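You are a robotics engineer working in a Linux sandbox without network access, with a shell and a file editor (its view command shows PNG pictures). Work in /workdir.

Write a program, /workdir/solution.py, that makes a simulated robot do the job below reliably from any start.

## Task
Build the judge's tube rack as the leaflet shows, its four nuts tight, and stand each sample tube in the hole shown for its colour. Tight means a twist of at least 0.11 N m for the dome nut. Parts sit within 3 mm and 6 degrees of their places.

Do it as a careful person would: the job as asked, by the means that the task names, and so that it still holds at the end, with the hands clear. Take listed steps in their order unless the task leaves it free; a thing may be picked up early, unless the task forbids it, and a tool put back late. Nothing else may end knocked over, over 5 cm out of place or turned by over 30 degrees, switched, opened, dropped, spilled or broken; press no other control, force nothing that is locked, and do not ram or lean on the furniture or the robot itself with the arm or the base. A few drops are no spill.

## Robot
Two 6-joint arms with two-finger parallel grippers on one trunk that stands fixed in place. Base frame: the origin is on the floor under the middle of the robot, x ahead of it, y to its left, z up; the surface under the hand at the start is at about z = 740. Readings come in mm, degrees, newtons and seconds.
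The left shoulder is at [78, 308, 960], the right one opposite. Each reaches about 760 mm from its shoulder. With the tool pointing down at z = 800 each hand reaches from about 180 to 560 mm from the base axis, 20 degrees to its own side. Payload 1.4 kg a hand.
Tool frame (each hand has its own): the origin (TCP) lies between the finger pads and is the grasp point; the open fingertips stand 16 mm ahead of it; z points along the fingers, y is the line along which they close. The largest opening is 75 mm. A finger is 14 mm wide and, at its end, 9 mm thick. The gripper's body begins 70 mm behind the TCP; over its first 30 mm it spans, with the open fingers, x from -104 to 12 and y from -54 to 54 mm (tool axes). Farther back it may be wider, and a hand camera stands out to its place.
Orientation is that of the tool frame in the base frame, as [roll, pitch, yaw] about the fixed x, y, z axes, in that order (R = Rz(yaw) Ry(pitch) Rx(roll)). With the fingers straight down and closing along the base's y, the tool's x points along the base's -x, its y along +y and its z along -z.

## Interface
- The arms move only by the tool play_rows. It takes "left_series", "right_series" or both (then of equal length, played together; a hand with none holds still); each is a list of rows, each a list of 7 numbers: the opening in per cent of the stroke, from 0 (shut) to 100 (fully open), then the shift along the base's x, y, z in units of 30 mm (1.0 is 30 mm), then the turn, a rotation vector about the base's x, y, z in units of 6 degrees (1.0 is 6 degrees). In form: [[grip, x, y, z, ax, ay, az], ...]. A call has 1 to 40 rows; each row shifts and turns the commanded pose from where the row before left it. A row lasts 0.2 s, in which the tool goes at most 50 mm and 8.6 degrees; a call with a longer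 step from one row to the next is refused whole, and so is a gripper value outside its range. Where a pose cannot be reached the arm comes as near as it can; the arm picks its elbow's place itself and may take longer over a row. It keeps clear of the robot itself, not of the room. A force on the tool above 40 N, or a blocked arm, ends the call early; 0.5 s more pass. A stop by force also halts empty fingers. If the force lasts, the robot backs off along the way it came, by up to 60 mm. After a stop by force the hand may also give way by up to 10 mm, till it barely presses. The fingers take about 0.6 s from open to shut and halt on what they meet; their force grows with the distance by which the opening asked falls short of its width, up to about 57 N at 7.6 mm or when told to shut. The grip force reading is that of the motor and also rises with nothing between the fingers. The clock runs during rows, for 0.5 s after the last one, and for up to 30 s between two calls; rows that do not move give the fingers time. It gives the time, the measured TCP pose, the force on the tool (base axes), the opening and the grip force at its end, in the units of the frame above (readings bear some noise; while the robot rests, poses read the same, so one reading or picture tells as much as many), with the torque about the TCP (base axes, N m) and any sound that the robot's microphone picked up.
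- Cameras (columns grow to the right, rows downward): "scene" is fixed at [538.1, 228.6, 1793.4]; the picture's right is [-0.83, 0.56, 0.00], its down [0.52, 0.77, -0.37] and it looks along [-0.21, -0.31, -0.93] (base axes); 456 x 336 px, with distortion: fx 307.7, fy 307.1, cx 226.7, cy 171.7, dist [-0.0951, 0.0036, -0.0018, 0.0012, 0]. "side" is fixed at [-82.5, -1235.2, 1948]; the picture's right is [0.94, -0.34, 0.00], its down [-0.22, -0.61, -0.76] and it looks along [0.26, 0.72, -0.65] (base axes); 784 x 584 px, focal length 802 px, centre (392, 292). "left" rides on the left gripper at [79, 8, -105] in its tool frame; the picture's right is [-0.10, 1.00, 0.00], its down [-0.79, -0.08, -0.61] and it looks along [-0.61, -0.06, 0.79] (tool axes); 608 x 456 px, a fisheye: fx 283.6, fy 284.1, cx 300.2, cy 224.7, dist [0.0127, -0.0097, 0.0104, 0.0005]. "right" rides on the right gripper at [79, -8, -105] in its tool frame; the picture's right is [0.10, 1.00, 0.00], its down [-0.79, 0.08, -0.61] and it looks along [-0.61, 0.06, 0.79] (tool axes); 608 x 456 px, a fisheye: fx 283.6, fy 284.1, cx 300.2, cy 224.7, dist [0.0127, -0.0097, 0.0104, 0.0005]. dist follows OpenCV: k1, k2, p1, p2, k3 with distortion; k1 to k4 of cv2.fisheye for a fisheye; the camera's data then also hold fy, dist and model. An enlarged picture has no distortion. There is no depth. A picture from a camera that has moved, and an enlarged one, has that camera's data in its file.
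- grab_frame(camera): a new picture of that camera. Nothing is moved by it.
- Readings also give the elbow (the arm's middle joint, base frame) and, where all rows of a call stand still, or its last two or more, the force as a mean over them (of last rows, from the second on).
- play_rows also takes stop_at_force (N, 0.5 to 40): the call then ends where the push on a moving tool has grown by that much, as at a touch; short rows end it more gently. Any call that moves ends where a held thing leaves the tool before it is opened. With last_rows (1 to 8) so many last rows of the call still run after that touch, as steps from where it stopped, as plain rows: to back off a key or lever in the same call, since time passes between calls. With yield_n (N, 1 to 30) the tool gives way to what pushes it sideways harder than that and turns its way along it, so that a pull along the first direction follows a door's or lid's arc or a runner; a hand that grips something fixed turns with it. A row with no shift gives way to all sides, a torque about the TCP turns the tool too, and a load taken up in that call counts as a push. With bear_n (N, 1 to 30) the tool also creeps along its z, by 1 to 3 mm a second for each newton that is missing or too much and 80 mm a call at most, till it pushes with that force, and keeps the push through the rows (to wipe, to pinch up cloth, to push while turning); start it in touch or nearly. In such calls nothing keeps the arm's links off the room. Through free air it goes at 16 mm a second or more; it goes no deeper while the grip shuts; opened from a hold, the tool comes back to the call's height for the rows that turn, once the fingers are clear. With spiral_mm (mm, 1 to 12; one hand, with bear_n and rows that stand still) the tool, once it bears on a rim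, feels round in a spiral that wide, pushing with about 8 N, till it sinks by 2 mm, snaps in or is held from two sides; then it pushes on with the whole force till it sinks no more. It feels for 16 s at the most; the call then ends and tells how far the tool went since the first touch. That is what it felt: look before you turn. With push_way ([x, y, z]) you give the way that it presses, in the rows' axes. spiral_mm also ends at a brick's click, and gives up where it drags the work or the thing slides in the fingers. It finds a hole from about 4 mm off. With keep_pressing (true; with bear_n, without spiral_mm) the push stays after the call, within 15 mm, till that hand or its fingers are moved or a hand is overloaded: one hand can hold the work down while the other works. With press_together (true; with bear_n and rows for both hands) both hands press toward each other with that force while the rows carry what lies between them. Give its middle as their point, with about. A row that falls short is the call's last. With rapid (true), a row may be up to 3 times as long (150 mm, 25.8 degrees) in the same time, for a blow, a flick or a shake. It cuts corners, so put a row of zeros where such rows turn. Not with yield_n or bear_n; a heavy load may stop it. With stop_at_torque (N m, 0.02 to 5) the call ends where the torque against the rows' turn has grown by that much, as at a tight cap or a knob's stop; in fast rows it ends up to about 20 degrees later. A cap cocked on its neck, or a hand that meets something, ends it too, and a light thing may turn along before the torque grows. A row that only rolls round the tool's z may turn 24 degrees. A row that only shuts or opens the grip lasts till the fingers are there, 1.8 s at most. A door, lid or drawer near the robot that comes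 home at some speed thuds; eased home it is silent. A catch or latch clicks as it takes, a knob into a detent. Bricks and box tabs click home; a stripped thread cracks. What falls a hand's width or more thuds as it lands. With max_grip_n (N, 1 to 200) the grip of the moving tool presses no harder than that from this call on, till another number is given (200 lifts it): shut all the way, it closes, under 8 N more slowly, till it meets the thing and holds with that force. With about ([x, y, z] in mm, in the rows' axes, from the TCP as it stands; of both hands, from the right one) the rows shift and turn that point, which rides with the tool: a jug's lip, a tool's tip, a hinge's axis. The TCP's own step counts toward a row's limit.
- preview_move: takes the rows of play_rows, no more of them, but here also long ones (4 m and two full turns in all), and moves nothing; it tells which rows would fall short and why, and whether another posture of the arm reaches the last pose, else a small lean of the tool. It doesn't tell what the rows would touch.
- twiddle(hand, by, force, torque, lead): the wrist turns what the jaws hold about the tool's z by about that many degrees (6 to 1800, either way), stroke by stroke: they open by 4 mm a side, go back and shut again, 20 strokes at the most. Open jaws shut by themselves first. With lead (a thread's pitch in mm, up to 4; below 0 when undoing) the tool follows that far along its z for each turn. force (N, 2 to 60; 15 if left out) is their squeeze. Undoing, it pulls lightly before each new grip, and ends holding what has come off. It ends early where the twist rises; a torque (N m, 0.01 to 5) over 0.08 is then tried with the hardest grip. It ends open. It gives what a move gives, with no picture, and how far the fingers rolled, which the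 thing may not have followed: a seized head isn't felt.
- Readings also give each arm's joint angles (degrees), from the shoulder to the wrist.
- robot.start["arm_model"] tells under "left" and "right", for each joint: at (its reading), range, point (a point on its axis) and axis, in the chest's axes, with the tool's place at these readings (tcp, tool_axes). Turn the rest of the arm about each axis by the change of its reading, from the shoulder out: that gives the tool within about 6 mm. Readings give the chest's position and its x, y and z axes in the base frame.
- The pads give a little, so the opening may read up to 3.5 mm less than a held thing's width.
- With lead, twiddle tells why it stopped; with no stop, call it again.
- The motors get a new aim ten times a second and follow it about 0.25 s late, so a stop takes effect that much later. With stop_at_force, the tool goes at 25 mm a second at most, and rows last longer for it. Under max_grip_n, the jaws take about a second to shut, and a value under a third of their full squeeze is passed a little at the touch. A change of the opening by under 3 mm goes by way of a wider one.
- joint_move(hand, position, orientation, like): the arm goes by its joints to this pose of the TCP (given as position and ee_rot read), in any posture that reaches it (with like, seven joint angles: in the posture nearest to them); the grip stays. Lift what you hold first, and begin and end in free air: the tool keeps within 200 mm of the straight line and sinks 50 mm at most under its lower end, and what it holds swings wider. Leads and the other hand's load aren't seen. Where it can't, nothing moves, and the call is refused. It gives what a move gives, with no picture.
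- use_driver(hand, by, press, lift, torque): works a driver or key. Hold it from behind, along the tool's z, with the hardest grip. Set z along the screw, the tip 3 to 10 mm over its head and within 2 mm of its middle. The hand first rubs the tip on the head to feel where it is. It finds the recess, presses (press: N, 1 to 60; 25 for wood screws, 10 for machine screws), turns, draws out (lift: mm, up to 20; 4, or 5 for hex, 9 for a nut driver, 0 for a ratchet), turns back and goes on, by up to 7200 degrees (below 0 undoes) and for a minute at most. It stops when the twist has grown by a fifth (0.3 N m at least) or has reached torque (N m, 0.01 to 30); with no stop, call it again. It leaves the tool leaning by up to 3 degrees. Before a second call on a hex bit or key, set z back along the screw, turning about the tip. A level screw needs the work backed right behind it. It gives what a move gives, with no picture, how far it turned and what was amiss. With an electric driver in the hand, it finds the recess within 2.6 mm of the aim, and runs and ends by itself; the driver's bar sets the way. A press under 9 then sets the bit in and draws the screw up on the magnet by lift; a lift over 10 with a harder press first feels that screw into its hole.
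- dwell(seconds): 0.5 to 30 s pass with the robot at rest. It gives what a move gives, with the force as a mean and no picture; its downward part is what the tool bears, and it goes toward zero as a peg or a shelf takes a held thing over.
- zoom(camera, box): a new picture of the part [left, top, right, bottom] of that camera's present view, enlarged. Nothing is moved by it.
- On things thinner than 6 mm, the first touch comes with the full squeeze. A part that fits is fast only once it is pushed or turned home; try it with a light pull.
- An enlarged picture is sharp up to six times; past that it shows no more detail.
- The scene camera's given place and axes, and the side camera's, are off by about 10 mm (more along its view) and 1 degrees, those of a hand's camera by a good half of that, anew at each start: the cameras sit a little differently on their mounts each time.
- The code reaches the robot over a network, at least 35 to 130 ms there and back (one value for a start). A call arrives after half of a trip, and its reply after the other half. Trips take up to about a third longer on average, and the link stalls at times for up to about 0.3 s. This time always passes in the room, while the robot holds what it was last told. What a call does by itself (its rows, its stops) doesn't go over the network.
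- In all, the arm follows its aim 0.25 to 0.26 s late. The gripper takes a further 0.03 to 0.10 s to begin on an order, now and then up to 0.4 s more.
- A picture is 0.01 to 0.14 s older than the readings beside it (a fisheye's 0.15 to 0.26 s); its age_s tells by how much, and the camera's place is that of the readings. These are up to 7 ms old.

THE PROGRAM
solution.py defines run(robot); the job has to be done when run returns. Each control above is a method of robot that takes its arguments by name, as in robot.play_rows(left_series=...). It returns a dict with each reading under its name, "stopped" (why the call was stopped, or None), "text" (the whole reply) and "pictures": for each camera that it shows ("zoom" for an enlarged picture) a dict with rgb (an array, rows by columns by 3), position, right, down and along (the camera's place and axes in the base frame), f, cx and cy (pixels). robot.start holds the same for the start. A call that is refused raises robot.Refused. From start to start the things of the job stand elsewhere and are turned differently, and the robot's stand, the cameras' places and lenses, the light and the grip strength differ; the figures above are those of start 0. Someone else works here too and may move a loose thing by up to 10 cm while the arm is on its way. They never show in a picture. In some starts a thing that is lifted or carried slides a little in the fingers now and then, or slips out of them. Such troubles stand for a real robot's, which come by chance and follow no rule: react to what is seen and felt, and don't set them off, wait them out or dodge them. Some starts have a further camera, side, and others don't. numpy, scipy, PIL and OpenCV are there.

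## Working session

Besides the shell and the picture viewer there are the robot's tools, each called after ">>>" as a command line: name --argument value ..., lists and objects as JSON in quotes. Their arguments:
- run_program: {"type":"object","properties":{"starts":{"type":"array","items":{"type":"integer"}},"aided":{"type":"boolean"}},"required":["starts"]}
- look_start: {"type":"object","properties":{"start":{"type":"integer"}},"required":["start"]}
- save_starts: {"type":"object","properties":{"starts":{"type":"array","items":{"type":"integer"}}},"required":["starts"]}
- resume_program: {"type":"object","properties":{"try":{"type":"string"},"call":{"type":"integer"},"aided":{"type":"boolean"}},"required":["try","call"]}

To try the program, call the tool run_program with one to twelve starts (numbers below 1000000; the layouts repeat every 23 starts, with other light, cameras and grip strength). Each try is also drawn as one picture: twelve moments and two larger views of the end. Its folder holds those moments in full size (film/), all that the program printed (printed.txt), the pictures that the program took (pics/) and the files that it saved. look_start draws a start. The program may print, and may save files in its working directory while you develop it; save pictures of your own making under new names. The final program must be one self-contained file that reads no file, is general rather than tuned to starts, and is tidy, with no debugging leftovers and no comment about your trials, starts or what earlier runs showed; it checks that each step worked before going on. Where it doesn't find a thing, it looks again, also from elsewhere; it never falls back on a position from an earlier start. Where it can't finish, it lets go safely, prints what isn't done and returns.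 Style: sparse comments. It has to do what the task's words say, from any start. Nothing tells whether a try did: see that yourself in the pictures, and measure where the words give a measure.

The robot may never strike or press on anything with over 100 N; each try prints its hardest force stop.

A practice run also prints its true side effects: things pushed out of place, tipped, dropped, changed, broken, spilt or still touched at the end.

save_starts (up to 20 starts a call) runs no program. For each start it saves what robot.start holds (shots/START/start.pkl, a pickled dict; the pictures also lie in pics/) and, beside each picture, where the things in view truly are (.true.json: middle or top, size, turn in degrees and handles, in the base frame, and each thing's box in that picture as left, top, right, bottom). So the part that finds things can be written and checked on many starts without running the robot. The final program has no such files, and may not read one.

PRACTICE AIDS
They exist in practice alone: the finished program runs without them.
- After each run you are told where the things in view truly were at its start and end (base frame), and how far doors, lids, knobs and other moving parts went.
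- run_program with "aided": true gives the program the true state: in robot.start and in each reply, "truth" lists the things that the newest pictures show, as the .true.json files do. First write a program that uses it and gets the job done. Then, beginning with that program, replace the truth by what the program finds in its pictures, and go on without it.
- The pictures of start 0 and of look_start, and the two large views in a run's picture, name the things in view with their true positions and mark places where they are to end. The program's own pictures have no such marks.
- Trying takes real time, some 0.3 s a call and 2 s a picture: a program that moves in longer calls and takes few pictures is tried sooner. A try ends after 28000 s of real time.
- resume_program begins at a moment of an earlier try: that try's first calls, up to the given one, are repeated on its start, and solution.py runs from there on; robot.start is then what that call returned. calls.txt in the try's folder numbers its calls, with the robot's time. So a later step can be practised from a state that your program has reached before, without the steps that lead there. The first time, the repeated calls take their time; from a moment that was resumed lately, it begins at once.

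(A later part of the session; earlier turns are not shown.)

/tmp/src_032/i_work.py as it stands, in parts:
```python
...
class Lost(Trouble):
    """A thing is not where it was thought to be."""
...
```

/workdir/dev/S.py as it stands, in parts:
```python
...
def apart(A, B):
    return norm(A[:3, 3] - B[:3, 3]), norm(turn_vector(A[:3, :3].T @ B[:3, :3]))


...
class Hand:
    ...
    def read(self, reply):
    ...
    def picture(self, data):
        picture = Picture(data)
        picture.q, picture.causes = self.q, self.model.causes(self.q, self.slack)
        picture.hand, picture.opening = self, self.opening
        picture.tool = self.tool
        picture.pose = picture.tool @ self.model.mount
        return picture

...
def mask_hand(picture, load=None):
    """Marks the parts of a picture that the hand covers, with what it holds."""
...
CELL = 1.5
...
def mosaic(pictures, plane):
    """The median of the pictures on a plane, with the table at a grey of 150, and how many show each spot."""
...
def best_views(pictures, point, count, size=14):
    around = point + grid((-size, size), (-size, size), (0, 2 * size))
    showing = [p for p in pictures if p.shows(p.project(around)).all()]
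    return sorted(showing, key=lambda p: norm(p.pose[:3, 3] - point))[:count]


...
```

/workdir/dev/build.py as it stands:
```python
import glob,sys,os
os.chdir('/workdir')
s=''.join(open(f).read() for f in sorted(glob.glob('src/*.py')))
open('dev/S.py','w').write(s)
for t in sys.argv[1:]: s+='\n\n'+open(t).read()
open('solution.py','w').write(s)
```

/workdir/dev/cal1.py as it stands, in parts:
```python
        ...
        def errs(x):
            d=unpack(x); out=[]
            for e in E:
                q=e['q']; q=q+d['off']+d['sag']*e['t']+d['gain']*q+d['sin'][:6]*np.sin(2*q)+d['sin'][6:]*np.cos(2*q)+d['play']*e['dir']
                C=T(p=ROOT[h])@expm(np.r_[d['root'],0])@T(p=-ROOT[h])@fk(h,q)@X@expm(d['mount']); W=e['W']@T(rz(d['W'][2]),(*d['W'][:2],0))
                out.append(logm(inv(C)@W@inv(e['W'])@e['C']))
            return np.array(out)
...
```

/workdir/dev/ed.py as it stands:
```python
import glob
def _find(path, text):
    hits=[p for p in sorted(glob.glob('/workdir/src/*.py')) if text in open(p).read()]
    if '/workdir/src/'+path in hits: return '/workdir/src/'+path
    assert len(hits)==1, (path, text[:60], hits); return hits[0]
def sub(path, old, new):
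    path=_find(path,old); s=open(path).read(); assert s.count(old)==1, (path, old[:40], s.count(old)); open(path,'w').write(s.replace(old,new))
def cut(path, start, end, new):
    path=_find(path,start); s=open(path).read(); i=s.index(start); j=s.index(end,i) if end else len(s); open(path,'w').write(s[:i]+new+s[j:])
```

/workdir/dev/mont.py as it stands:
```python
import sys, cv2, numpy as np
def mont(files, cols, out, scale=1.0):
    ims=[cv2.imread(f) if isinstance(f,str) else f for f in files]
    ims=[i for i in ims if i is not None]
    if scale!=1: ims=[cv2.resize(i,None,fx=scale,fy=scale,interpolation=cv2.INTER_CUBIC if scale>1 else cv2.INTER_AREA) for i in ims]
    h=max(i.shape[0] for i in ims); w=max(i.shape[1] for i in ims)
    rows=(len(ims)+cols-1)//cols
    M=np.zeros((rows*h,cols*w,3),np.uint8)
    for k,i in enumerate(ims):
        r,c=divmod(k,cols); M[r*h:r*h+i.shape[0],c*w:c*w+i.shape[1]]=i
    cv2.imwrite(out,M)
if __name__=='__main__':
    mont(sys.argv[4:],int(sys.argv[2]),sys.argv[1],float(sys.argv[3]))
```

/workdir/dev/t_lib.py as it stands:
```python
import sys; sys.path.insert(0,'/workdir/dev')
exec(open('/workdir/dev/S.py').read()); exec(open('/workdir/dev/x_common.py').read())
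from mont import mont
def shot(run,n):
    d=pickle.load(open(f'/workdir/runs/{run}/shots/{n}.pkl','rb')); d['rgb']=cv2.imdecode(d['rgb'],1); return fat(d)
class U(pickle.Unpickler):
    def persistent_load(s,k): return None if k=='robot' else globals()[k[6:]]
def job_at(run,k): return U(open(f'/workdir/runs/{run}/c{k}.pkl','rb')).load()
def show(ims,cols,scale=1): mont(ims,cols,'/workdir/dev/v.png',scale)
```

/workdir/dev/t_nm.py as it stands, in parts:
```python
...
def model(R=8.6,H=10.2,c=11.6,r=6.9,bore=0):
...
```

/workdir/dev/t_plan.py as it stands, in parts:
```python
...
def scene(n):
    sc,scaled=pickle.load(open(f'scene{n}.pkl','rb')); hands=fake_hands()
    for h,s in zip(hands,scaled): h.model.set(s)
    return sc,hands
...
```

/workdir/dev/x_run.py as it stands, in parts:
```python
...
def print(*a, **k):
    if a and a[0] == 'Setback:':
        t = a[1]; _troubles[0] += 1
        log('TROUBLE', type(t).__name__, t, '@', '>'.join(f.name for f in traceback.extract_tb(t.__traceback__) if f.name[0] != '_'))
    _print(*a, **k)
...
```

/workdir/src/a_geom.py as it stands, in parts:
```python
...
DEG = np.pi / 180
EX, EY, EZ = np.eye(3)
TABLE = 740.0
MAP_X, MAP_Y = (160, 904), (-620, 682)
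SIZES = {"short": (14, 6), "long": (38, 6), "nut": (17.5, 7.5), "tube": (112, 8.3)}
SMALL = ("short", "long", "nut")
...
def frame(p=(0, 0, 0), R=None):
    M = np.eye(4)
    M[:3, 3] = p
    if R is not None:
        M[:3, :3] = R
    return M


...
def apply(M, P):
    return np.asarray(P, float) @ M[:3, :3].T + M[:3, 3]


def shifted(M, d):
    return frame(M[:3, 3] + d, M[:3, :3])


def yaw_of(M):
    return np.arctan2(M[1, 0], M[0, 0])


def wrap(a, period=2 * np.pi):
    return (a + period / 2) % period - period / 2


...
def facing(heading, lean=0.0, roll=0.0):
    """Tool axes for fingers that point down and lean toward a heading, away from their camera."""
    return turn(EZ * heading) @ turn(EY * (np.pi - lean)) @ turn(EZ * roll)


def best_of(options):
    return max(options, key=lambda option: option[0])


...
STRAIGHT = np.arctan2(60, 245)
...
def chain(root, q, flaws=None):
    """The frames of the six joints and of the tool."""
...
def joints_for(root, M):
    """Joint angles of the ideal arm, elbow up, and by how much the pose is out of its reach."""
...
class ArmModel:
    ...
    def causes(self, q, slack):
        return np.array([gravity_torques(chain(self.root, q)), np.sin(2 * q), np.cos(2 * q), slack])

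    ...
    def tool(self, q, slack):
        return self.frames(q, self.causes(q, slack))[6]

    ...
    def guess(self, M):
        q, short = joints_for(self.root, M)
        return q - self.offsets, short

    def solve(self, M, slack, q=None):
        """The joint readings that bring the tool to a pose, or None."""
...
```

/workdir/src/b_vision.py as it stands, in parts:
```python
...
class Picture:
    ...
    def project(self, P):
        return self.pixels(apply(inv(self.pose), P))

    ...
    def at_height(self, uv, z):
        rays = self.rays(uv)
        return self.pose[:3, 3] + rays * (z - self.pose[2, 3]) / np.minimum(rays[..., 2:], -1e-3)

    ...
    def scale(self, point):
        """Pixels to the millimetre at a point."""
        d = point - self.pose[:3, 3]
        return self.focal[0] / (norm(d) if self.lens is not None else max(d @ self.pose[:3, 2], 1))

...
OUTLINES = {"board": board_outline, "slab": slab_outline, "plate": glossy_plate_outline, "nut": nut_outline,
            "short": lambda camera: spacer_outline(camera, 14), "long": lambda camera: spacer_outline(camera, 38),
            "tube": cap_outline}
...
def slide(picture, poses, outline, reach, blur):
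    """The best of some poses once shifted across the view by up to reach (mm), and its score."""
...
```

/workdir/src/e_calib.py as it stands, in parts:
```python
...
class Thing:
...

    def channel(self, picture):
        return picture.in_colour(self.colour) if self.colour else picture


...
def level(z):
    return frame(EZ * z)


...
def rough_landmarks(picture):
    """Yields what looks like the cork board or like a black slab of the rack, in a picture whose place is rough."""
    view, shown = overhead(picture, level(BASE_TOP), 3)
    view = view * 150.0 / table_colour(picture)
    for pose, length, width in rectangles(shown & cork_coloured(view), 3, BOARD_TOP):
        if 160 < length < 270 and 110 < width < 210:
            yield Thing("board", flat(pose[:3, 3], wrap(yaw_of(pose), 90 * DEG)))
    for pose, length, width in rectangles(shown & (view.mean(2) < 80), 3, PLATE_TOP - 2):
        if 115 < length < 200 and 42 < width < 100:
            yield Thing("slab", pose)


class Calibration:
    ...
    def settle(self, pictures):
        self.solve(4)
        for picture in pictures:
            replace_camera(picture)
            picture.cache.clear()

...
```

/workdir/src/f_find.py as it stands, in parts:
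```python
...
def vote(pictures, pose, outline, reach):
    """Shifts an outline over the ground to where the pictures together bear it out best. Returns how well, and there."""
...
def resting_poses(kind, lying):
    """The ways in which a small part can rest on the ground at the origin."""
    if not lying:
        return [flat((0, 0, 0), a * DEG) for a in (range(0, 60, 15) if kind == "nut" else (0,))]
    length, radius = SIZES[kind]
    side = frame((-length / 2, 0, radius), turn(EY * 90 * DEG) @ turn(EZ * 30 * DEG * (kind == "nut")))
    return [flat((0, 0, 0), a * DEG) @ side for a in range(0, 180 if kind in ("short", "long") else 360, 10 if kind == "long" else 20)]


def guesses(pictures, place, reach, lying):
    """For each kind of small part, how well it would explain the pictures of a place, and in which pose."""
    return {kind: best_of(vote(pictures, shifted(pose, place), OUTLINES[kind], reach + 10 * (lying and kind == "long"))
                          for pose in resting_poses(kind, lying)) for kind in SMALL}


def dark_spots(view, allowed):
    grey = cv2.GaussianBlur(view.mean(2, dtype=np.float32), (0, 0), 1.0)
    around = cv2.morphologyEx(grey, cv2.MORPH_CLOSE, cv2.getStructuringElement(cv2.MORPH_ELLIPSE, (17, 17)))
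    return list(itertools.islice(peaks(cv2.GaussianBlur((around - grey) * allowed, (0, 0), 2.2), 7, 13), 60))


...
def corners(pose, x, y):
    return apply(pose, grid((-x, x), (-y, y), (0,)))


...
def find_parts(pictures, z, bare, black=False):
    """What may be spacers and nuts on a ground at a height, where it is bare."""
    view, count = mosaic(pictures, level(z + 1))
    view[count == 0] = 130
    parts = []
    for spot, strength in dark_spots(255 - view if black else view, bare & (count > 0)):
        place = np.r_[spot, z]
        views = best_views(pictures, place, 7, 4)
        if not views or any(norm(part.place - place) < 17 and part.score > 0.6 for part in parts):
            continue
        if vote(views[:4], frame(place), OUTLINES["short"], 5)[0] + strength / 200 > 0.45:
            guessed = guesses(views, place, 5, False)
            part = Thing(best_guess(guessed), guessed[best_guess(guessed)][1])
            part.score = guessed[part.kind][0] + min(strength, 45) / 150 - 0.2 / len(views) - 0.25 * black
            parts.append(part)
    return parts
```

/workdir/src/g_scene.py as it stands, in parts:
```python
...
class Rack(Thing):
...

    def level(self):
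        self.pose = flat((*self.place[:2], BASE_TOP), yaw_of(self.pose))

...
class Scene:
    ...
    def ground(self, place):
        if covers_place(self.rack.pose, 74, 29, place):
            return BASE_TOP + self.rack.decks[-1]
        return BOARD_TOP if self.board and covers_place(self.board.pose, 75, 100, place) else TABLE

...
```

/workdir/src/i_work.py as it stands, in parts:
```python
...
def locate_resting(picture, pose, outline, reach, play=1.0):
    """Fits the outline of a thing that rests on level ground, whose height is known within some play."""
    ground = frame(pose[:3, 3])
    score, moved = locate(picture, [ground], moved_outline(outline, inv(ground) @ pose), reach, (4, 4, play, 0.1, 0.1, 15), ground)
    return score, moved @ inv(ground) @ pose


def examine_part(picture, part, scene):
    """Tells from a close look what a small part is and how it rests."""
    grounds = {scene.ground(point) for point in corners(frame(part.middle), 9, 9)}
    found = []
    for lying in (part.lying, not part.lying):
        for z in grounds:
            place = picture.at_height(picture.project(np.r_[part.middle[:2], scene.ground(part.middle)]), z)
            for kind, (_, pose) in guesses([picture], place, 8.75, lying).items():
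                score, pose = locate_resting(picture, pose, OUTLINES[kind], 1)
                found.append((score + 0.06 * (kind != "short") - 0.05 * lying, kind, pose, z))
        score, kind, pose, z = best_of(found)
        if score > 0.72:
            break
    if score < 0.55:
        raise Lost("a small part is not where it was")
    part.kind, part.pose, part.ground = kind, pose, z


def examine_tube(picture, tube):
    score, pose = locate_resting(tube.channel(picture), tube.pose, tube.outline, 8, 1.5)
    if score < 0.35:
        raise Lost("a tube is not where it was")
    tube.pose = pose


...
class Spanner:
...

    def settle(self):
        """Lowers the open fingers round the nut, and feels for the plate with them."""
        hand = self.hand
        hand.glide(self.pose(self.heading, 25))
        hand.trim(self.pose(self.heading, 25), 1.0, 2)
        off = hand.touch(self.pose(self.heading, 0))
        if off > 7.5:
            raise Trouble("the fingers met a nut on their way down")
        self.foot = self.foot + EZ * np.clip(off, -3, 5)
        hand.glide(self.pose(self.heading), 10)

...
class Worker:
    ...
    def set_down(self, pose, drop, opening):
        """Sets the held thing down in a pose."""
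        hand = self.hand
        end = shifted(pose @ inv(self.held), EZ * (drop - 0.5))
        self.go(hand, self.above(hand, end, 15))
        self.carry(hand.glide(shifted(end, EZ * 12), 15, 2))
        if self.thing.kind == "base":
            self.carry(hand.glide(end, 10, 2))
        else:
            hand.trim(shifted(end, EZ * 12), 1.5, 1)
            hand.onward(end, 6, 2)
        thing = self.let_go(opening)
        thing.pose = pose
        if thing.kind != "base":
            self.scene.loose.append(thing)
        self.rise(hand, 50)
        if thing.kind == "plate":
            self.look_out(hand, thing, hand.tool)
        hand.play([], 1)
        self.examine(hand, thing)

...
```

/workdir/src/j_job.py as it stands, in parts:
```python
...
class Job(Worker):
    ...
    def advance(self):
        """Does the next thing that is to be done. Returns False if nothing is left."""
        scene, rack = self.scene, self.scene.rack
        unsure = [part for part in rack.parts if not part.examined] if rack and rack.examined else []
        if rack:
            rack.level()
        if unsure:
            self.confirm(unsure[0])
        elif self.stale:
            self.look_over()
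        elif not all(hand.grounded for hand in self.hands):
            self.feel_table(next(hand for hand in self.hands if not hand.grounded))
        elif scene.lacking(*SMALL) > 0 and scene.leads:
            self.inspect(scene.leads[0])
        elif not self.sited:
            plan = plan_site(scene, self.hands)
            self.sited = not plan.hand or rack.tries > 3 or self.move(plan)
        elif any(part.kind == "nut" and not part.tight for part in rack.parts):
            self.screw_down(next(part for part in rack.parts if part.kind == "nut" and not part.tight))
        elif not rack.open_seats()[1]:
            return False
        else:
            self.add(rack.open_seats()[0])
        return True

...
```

View /workdir/dev/v.png

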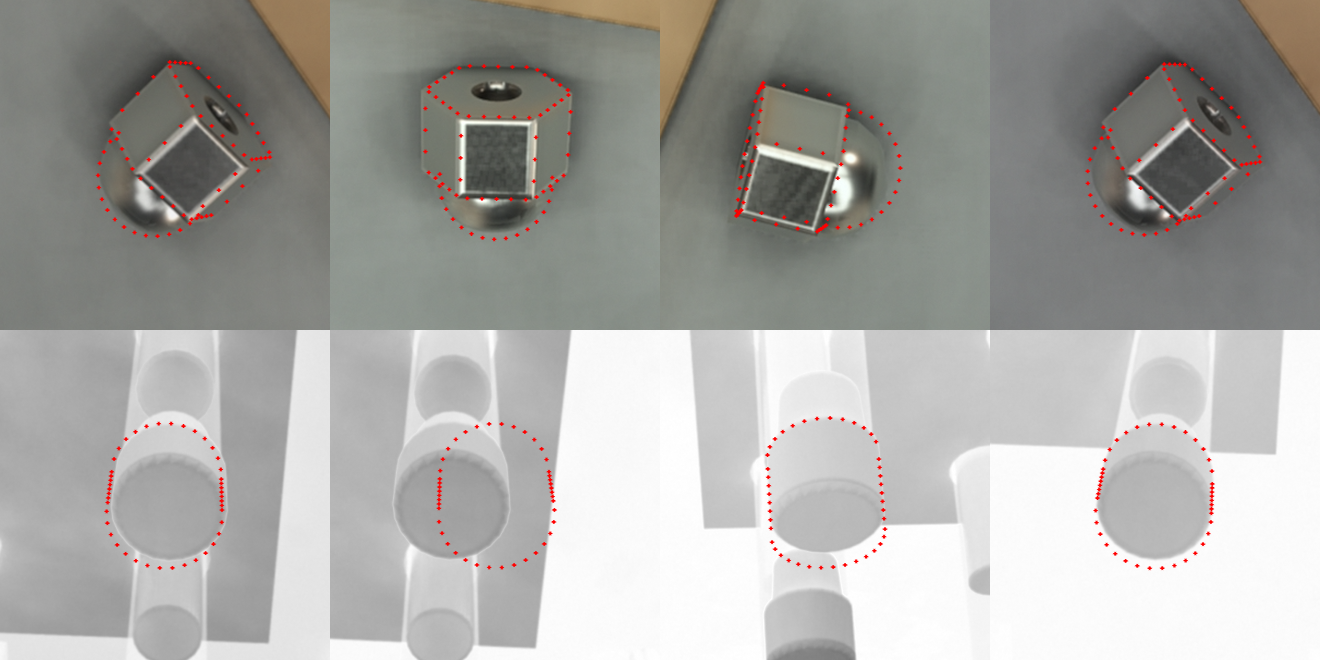

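```bash
cd /workdir; PYTHONPATH=dev python3 - <<'E'
from ed import sub
sub('src/a_geom.py','"nut": (17.5, 7.5)','"nut": (18, 7.5)')
sub('src/e_calib.py','wrap(yaw_of(pose), 90 * DEG)))','wrap(yaw_of(pose), 90 * DEG)), "cork")')
E
python3 dev/build.py; cd dev; python3 t_ly2.py
```

```text
45 28 nut old 46 37 50 | new 45 37 54 57 46 74 t5.0
68 28 nut old 49 36 50 | new 50 39 55 62 50 75 t5.1
68 29 nut old 45 34 44 | new 45 36 50 56 38 81 t4.9
68 58 nut old 47 42 60 | new 54 46 60 59 52 69 t4.9
68 95 nut old 51 41 49 | new 51 50 60 56 55 72 t5.6
91 31 nut old 44 34 54 | new 46 29 57 55 44 77 t5.4
13 32 short old 43 17 49 | new 36 21 49 78 47 41 t4.7
13 33 short old 33 20 53 | new 34 21 49 81 56 40 t4.7
13 35 short old 30 14 38 | new 29 16 40 78 36 40 t4.7
13 36 short old 52 36 51 | new 48 36 58 80 50 52 t5.3
13 38 short old 44 26 51 | new 54 32 53 80 43 48 t4.9
40 29 long old 31 18 36 | new 31 17 32 44 84 38 t4.8
40 36 long old 43 37 33 | new 37 40 40 70 84 38 t5.5
40 38 long old 44 42 46 | new 45 42 46 57 75 49 t4.4
40 39 long old 39 19 42 | new 33 20 44 70 70 41 t4.2
40 40 long old 39 38 35 | new 39 36 40 37 71 38 t5.7
40 42 long old 48 39 43 | new 47 39 43 63 78 43 t5.4
40 43 long old 29 33 46 | new 36 32 43 70 69 41 t4.6
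91 28  old 85 28 40 | new 85 28 35 57 36 49 t4.6
91 29  old 61 20 85 | new 61 19 84 59 37 57 t5.2
91 30  old 59 57 52 | new 59 49 80 58 41 56 t5.2
91 61  old 88 29 44 | new 88 29 44 62 36 48 t4.6
91 62  old 66 47 83 | new 64 44 85 57 47 59 t5.5
40 28  old 81 48 52 | new 81 44 52 44 37 51 t5.2
40 30  old 83 48 49 | new 83 48 51 47 32 43 t5.1
40 31  old 53 43 63 | new 54 43 82 50 38 58 t4.6
40 32  old 67 46 82 | new 66 42 81 59 39 52 t4.5
40 33  old 54 55 79 | new 65 56 79 64 46 53 t4.5
40 34  old 35 27 35 | new 85 26 34 52 36 53 t4.5
40 35  old 64 41 67 | new 64 39 80 59 43 53 t4.7
13 28  old 54 22 83 | new 61 25 83 53 44 59 t4.4
13 29  old 48 50 30 | new 48 51 38 47 51 48 t4.3
68 59  old 30 17 23 | new 31 18 22 35 42 28 t4.9
68 60  old 28 15 28 | new 25 13 26 31 28 38 t5.1
68 61  old 12 15 20 | new 13 14 21 22 40 20 t4.6
68 62  old 25 26 23 | new 23 26 30 44 46 47 t4.3
68 63  old 19 14 16 | new 15 15 16 19 47 27 t4.2
```

```bash
cd /workdir; cat > /tmp/e3.py <<'E'
from ed import sub, cut
B,F,G,H,I,J='src/b_vision.py','src/f_find.py','src/g_scene.py','src/h_plan.py','src/i_work.py','src/j_job.py'
sub(F,'''10 if kind == "long" else 20)]''','''4 if kind == "long" else 9)]''')
cut(F,'''def guesses(''','''def dark_spots''','''def guesses(pictures, place):
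    """For each kind of small part, how well an upright one would explain the pictures of a place, and in which pose."""
    return {kind: best_of(vote(pictures, shifted(pose, place), OUTLINES[kind], 5) for pose in resting_poses(kind, False))
            for kind in SMALL}


''')
sub(F,'guesses(views, place, 5, False)','guesses(views, place)')
cut(I,'''def examine_part(''','''def examine_tube''','''def search_part(picture, place, kind, lying):
    """How well a kind of part that rests near a place explains a close look, and in which pose."""
    half, reach = EZ * SIZES[kind][0] / 2, 17 if lying and kind == "long" else 9
    poses = [shifted(pose, place) for pose in resting_poses(kind, lying)]
    trials = [slide(picture, [pose], OUTLINES[kind], reach, round(0.4 * picture.scale(place), 1)) for pose in poses]
    found = []
    for pose, _ in sorted(trials, key=lambda trial: -trial[1])[:3]:
        middle = picture.at_height(picture.project(apply(pose, half)), apply(poses[0], half)[2])
        found.append(locate_resting(picture, shifted(pose, middle - apply(pose, half)), OUTLINES[kind], 1))
    return best_of(found)


def examine_part(picture, part, scene):
    """Tells from a close look what a small part is and how it rests."""
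    grounds = {scene.ground(point) for point in corners(frame(part.middle), 9, 9)}
    found = []
    for lying in (part.lying, not part.lying):
        for z, kind in itertools.product(grounds, SMALL):
            place = picture.at_height(picture.project(np.r_[part.middle[:2], scene.ground(part.middle)]), z)
            score, pose = search_part(picture, place, kind, lying)
            found.append((score + 0.06 * (kind != "short") - 0.05 * lying, kind, pose, z))
        score, kind, pose, z = best_of(found)
        if score > 0.76:
            break
    if score < 0.57:
        raise Lost("a small part is not where it was")
    part.kind, part.pose, part.ground = kind, pose, z
    part.settle()


''')
sub('src/e_calib.py','''    def channel(self, picture):''','''    def settle(self):
        """Takes it to rest exactly on its ground, if that is known."""
        if self.ground is not None:
            self.pose = shifted(self.pose, EZ * (self.ground + self.lying * SIZES[self.kind][1] - self.place[2]))

    def channel(self, picture):''')
sub(G,'''    def level(self):''','''    def settle(self):''')
sub(J,'''        if rack:
            rack.level()
''','''        for thing in scene.loose + [rack] * bool(rack):
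            thing.settle()
''')
sub(I,'''        thing.pose = pose
        if thing.kind != "base":''','''        thing.pose, thing.ground = pose, None
        if thing.kind != "base":''')
E
PYTHONPATH=dev python3 /tmp/e3.py; sed -n '/^class ArmModel/,/^def joint_room/p' src/a_geom.py | sed -n '/def guess/,/def lower/p;/def solve/,/^$/p' | head -40; sed -n '/^def joints_for/,/^def grav/p' src/a_geom.py; W=150 bash dev/lg.sh 036 36 180 200 "" | tail -22
```

```text
    def guess(self, M):
        q, short = joints_for(self.root, M)
        return q - self.offsets, short

    def solve(self, M, slack, q=None):
    def solve(self, M, slack, q=None):
        """The joint readings that bring the tool to a pose, or None."""
        """The joint readings that bring the tool to a pose, or None."""
        q = self.guess(M)[0] if q is None else q.copy()
        q = self.guess(M)[0] if q is None else q.copy()
        q[2] = max(q[2], STRAIGHT + 8 * DEG)
        q[2] = max(q[2], STRAIGHT + 8 * DEG)
        causes = self.causes(q, slack)
        causes = self.causes(q, slack)
        weights = np.array([1, 1, 1, 200, 200, 200])
        weights = np.array([1, 1, 1, 200, 200, 200])
        for attempt in range(10):
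        for attempt in range(10):
            frames = self.frames(q, causes)
            frames = self.frames(q, causes)
            back = inv(frames[6])
            back = inv(frames[6])
            error = unstep(back @ M) * weights
            error = unstep(back @ M) * weights
            if norm(error) < 0.05:
            if norm(error) < 0.05:
                return q
                return q
            J = np.array([adjoint(back @ F)[:, 3 + axis] * weights for F, axis in zip(frames, AXES)]).T
            J = np.array([adjoint(back @ F)[:, 3 + axis] * weights for F, axis in zip(frames, AXES)]).T
            q = q + np.clip(np.linalg.solve(J.T @ J + 4 * np.eye(6), J.T @ error), -0.3, 0.3)
            q = q + np.clip(np.linalg.solve(J.T @ J + 4 * np.eye(6), J.T @ error), -0.3, 0.3)
            if attempt < 2:
            if attempt < 2:
                causes = self.causes(q, slack)
                causes = self.causes(q, slack)
        return None
        return None


def joints_for(root, M):
    """Joint angles of the ideal arm, elbow up, and by how much the pose is out of its reach."""
    R = M[:3, :3]
    wrist = M[:3, 3] - R @ (TCP + LINKS[5]) - root
    swing = np.arctan2(wrist[1], wrist[0])
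    A = turn(-EZ * swing) @ R
    pitch = np.arctan2(A[0, 2], A[2, 2]) % (2 * np.pi)
    out, up = np.hypot(*wrist[:2]) - 20 - 74 * np.sin(pitch), wrist[2] - 74 * np.cos(pitch)
    upper, fore, span = 264, norm(LINKS[3]), np.hypot(out, up)
    bend = np.arccos(np.clip((span ** 2 - upper ** 2 - fore ** 2) / (2 * upper * fore), -1, 1))
    lift = np.arctan2(out, up) - np.arctan2(fore * np.sin(bend), upper + fore * np.cos(bend))
    q = [swing, lift, bend + STRAIGHT, pitch - lift - bend - STRAIGHT,
         -np.arcsin(np.clip(A[1, 2], -1, 1)), np.arctan2(A[1, 0], A[1, 1])]
    return np.array(q), span - upper - fore


def gravity_torques(frames):
 180 PLAN long [749 39 740] left lean 63 rough cost 10.9 -> [355 0 740] drop 0
 196 PLAN long [755 39 742] left lean 64 cost 8.1 -> [355 0 740] drop 0
 196 TROUBLE Trouble a pose is out of reach @ work>move>pick>reach_for>go>travel>joints
```

```bash
cd /workdir; PYTHONPATH=dev python3 - <<'E'
from ed import sub
A='src/a_geom.py'
sub(A,'''        q, short = joints_for(self.root, M)
        return q - self.offsets, short''','''        """Rough joint readings for a pose, and by how much it is out of reach, which is worked out finely where it is close."""
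        q, short = joints_for(self.root, M)
        if abs(short) < 12:
            q, short = joints_for(self.root, chain(self.root, q)[6] @ inv(self.tool(q - self.offsets, np.zeros(6))) @ M)
        return q - self.offsets, short''')
sub(A,'''                causes = self.causes(q, slack)
        return None''','''                causes = self.causes(q, slack)
        return q if norm(error) < 1.5 else None''')
sub(A,'''            q = q + np.clip(np.linalg.solve(J.T @ J + 4 * np.eye(6), J.T @ error), -0.3, 0.3)
''','''            q = q + np.clip(np.linalg.solve(J.T @ J + 4 * np.eye(6), J.T @ error), -0.3, 0.3)
            q[2] = max(q[2], STRAIGHT + 3 * DEG - self.offsets[2], STRAIGHT + 3 * DEG)
''')
sub(A,'''        q[2] = max(q[2], STRAIGHT + 8 * DEG)
''','')
E
python3 dev/build.py; cd dev; cat > t_gs.py <<'E'
from t_lib import *
rng=np.random.default_rng(0)
for s in (36,13,27,50,73,68):
    job=job_at(f'036_start{s}',4)
    for h in job.hands:
        bad=n=more=0; errs=[]; d=[]
        for i in range(400):
            a=rng.uniform(-.5,.5); M=frame(np.r_[h.root[:2]+rng.uniform(690,745)*np.array([np.cos(a),np.sin(a)]),rng.uniform(760,860)],facing(a+rng.uniform(-.2,.2),rng.uniform(55,66)*DEG))
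            q,short=h.model.guess(M); d.append(short-joints_for(h.root,M)[1])
            if -8<short<-0.5:
                n+=1; q=h.model.solve(M,rng.uniform(-1,1,6)); bad+=q is None
                if q is not None: errs.append(apart(h.model.tool(q,np.zeros(6)),M)[0])
        print(s,h.name,'off',(h.model.offsets/DEG).round(1)[2],'n',n,'bad',bad,'err %.1f'%max(errs),'corr',np.round(np.percentile([x for x in d if x],[5,95]),1))
E
python3 t_gs.py
```

```text
36 left off 0.6 n 48 bad 0 err 1.5 corr [0.1 1.9]
36 right off 0.3 n 57 bad 0 err 1.6 corr [-1.8  0.3]
13 left off 0.7 n 59 bad 0 err 1.8 corr [-0.1  1.2]
13 right off 0.2 n 63 bad 0 err 1.4 corr [-1.4  0.2]
27 left off 0.2 n 52 bad 0 err 2.0 corr [1.3 1.8]
27 right off -0.2 n 58 bad 0 err 1.8 corr [-2.3 -1.3]
50 left off 1.2 n 66 bad 0 err 1.9 corr [2.2 3.4]
50 right off 0.5 n 61 bad 0 err 1.6 corr [-2. -1.]
73 left off 1.2 n 40 bad 0 err 2.0 corr [2.7 3.5]
73 right off -0.0 n 59 bad 0 err 1.6 corr [-2.6 -2. ]
68 left off 0.7 n 47 bad 0 err 1.6 corr [-0.2  2.8]
68 right off -0.4 n 72 bad 0 err 1.6 corr [-1.7  1. ]
```

```bash
cd /workdir/dev; for s in 45 27 50 73 13 40; do grep SURVEY ../runs/036_start$s/log.txt | tail -1 | grep -o "SURVEY \[[0-9]*\]\| t[0-9]*([-0-9,]*)" | tr '\n' ' '; echo; done
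cat > t_lt.py <<'E'
from t_lib import *
import re
def survey(run):
    first=int(re.findall(r'SURVEY \[(\d+)\]',open(f'/workdir/runs/{run}/log.txt').read())[-1]); pics=[]
    for n in range(first,first+28):
        try: p=shot(run,n)
        except Exception: break
        if p.lens is None: break
        pics.append(mask_hand(p))
    return pics
if __name__=='__main__':
  ims=[]
  for s,xy in ((27,(455,-268)),(50,(428,-575))):
    pics=survey(f'036_start{s}'); v=mosaic(pics,level(TABLE+9))[0]
    i,j=np.int32((np.array(xy)-(MAP_X[0],MAP_Y[0]))/CELL); v=np.pad(v,((80,80),(80,80),(0,0)))
    ims.append(cv2.resize(v[i:i+160,j:j+160][::-1,::-1,::-1],(320,320)))
    for p in best_views(pics,np.r_[xy,748],3):
        u=np.int32(p.project(np.r_[xy,748])); im=np.pad(p.rgb,((80,80),(80,80),(0,0)))[u[1]:u[1]+160,u[0]:u[0]+160,::-1]; ims.append(cv2.resize(im,(320,320),interpolation=cv2.INTER_CUBIC))
  show(ims,4)
E
python3 t_lt.py
```

```text
SURVEY [33]  t84(430,-135)  t76(402,-197)  t76(450,-178)  t75(466,-220)  t60(420,-241) 
SURVEY [32]  t85(616,-267)  t79(577,-323)  t69(626,-314)  t67(585,-368)  t54(636,-358) 
SURVEY [32]  t78(573,-322)  t72(584,-365)  t69(622,-312)  t67(611,-265)  t57(633,-357) 
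SURVEY [36]  t86(616,-269)  t80(576,-324)  t78(624,-314)  t75(584,-368)  t60(399,-303)  t56(634,-358) 
SURVEY [41]  t79(486,-299)  t70(422,-316)  t61(442,-275)  t46(445,-381)  t25(466,-339) 
SURVEY [46]  t74(432,-257)  t71(405,-317)  t66(471,-338)  t64(452,-296)  t61(297,-202)  t52(425,-360) 
```

View /workdir/dev/v.png

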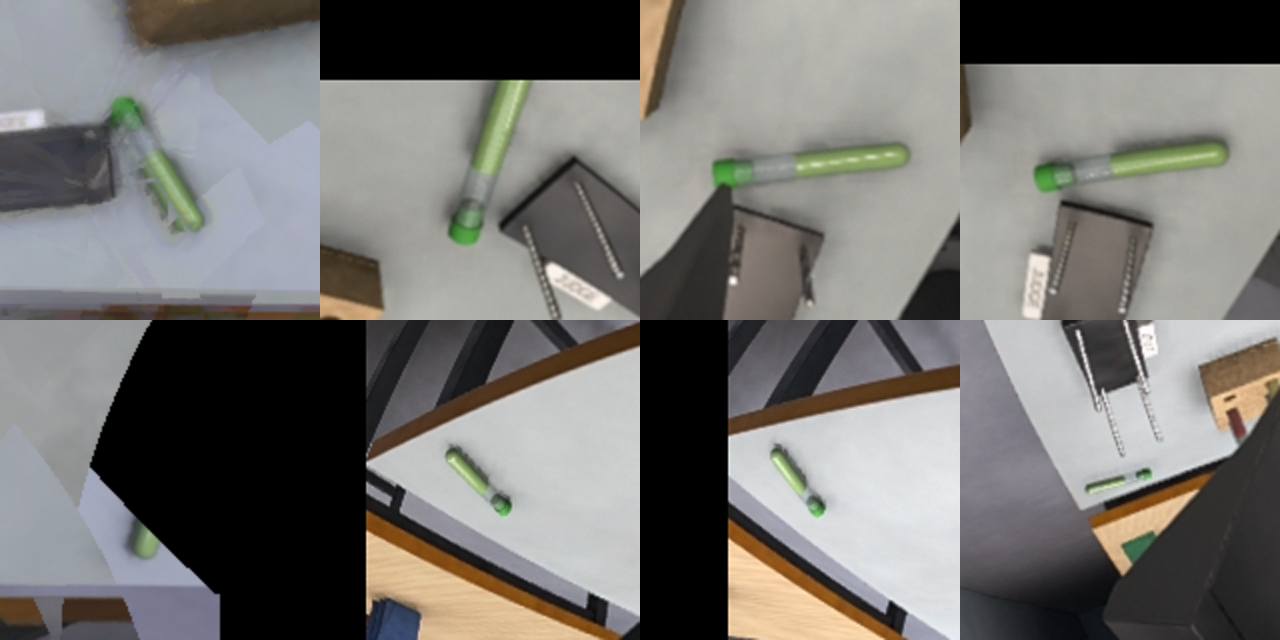

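```bash
cd /workdir; ls; wc -l src/*.py; head -5 dev/x_run.py; ls runs | tail -20
```

```text
dev
pics
runs
shots
solution.py
src
start0
   216 src/a_geom.py
   352 src/b_vision.py
   158 src/c_hand.py
   139 src/d_room.py
   223 src/e_calib.py
   207 src/f_find.py
   232 src/g_scene.py
   383 src/h_plan.py
   589 src/i_work.py
   156 src/j_job.py
  2655 total
LIMIT, TROUBLES, SURVEYS, SHORT = 88, 12, 5, False
class _Robot:
    def __init__(s, r): s._r, s.start, s.Refused, s.n = r, r.start, r.Refused, 0; s.seen = {}
    def __getattr__(s, k):
        f = getattr(s._r, k)
035_start73
035_start74
035_start75
035_start77
035_start79
035_start80
035_start81
035_start82
035_start83
035_start86
035_start91
036_start13
036_start27
036_start36
036_start40
036_start45
036_start50
036_start68
036_start73
036_start91
```

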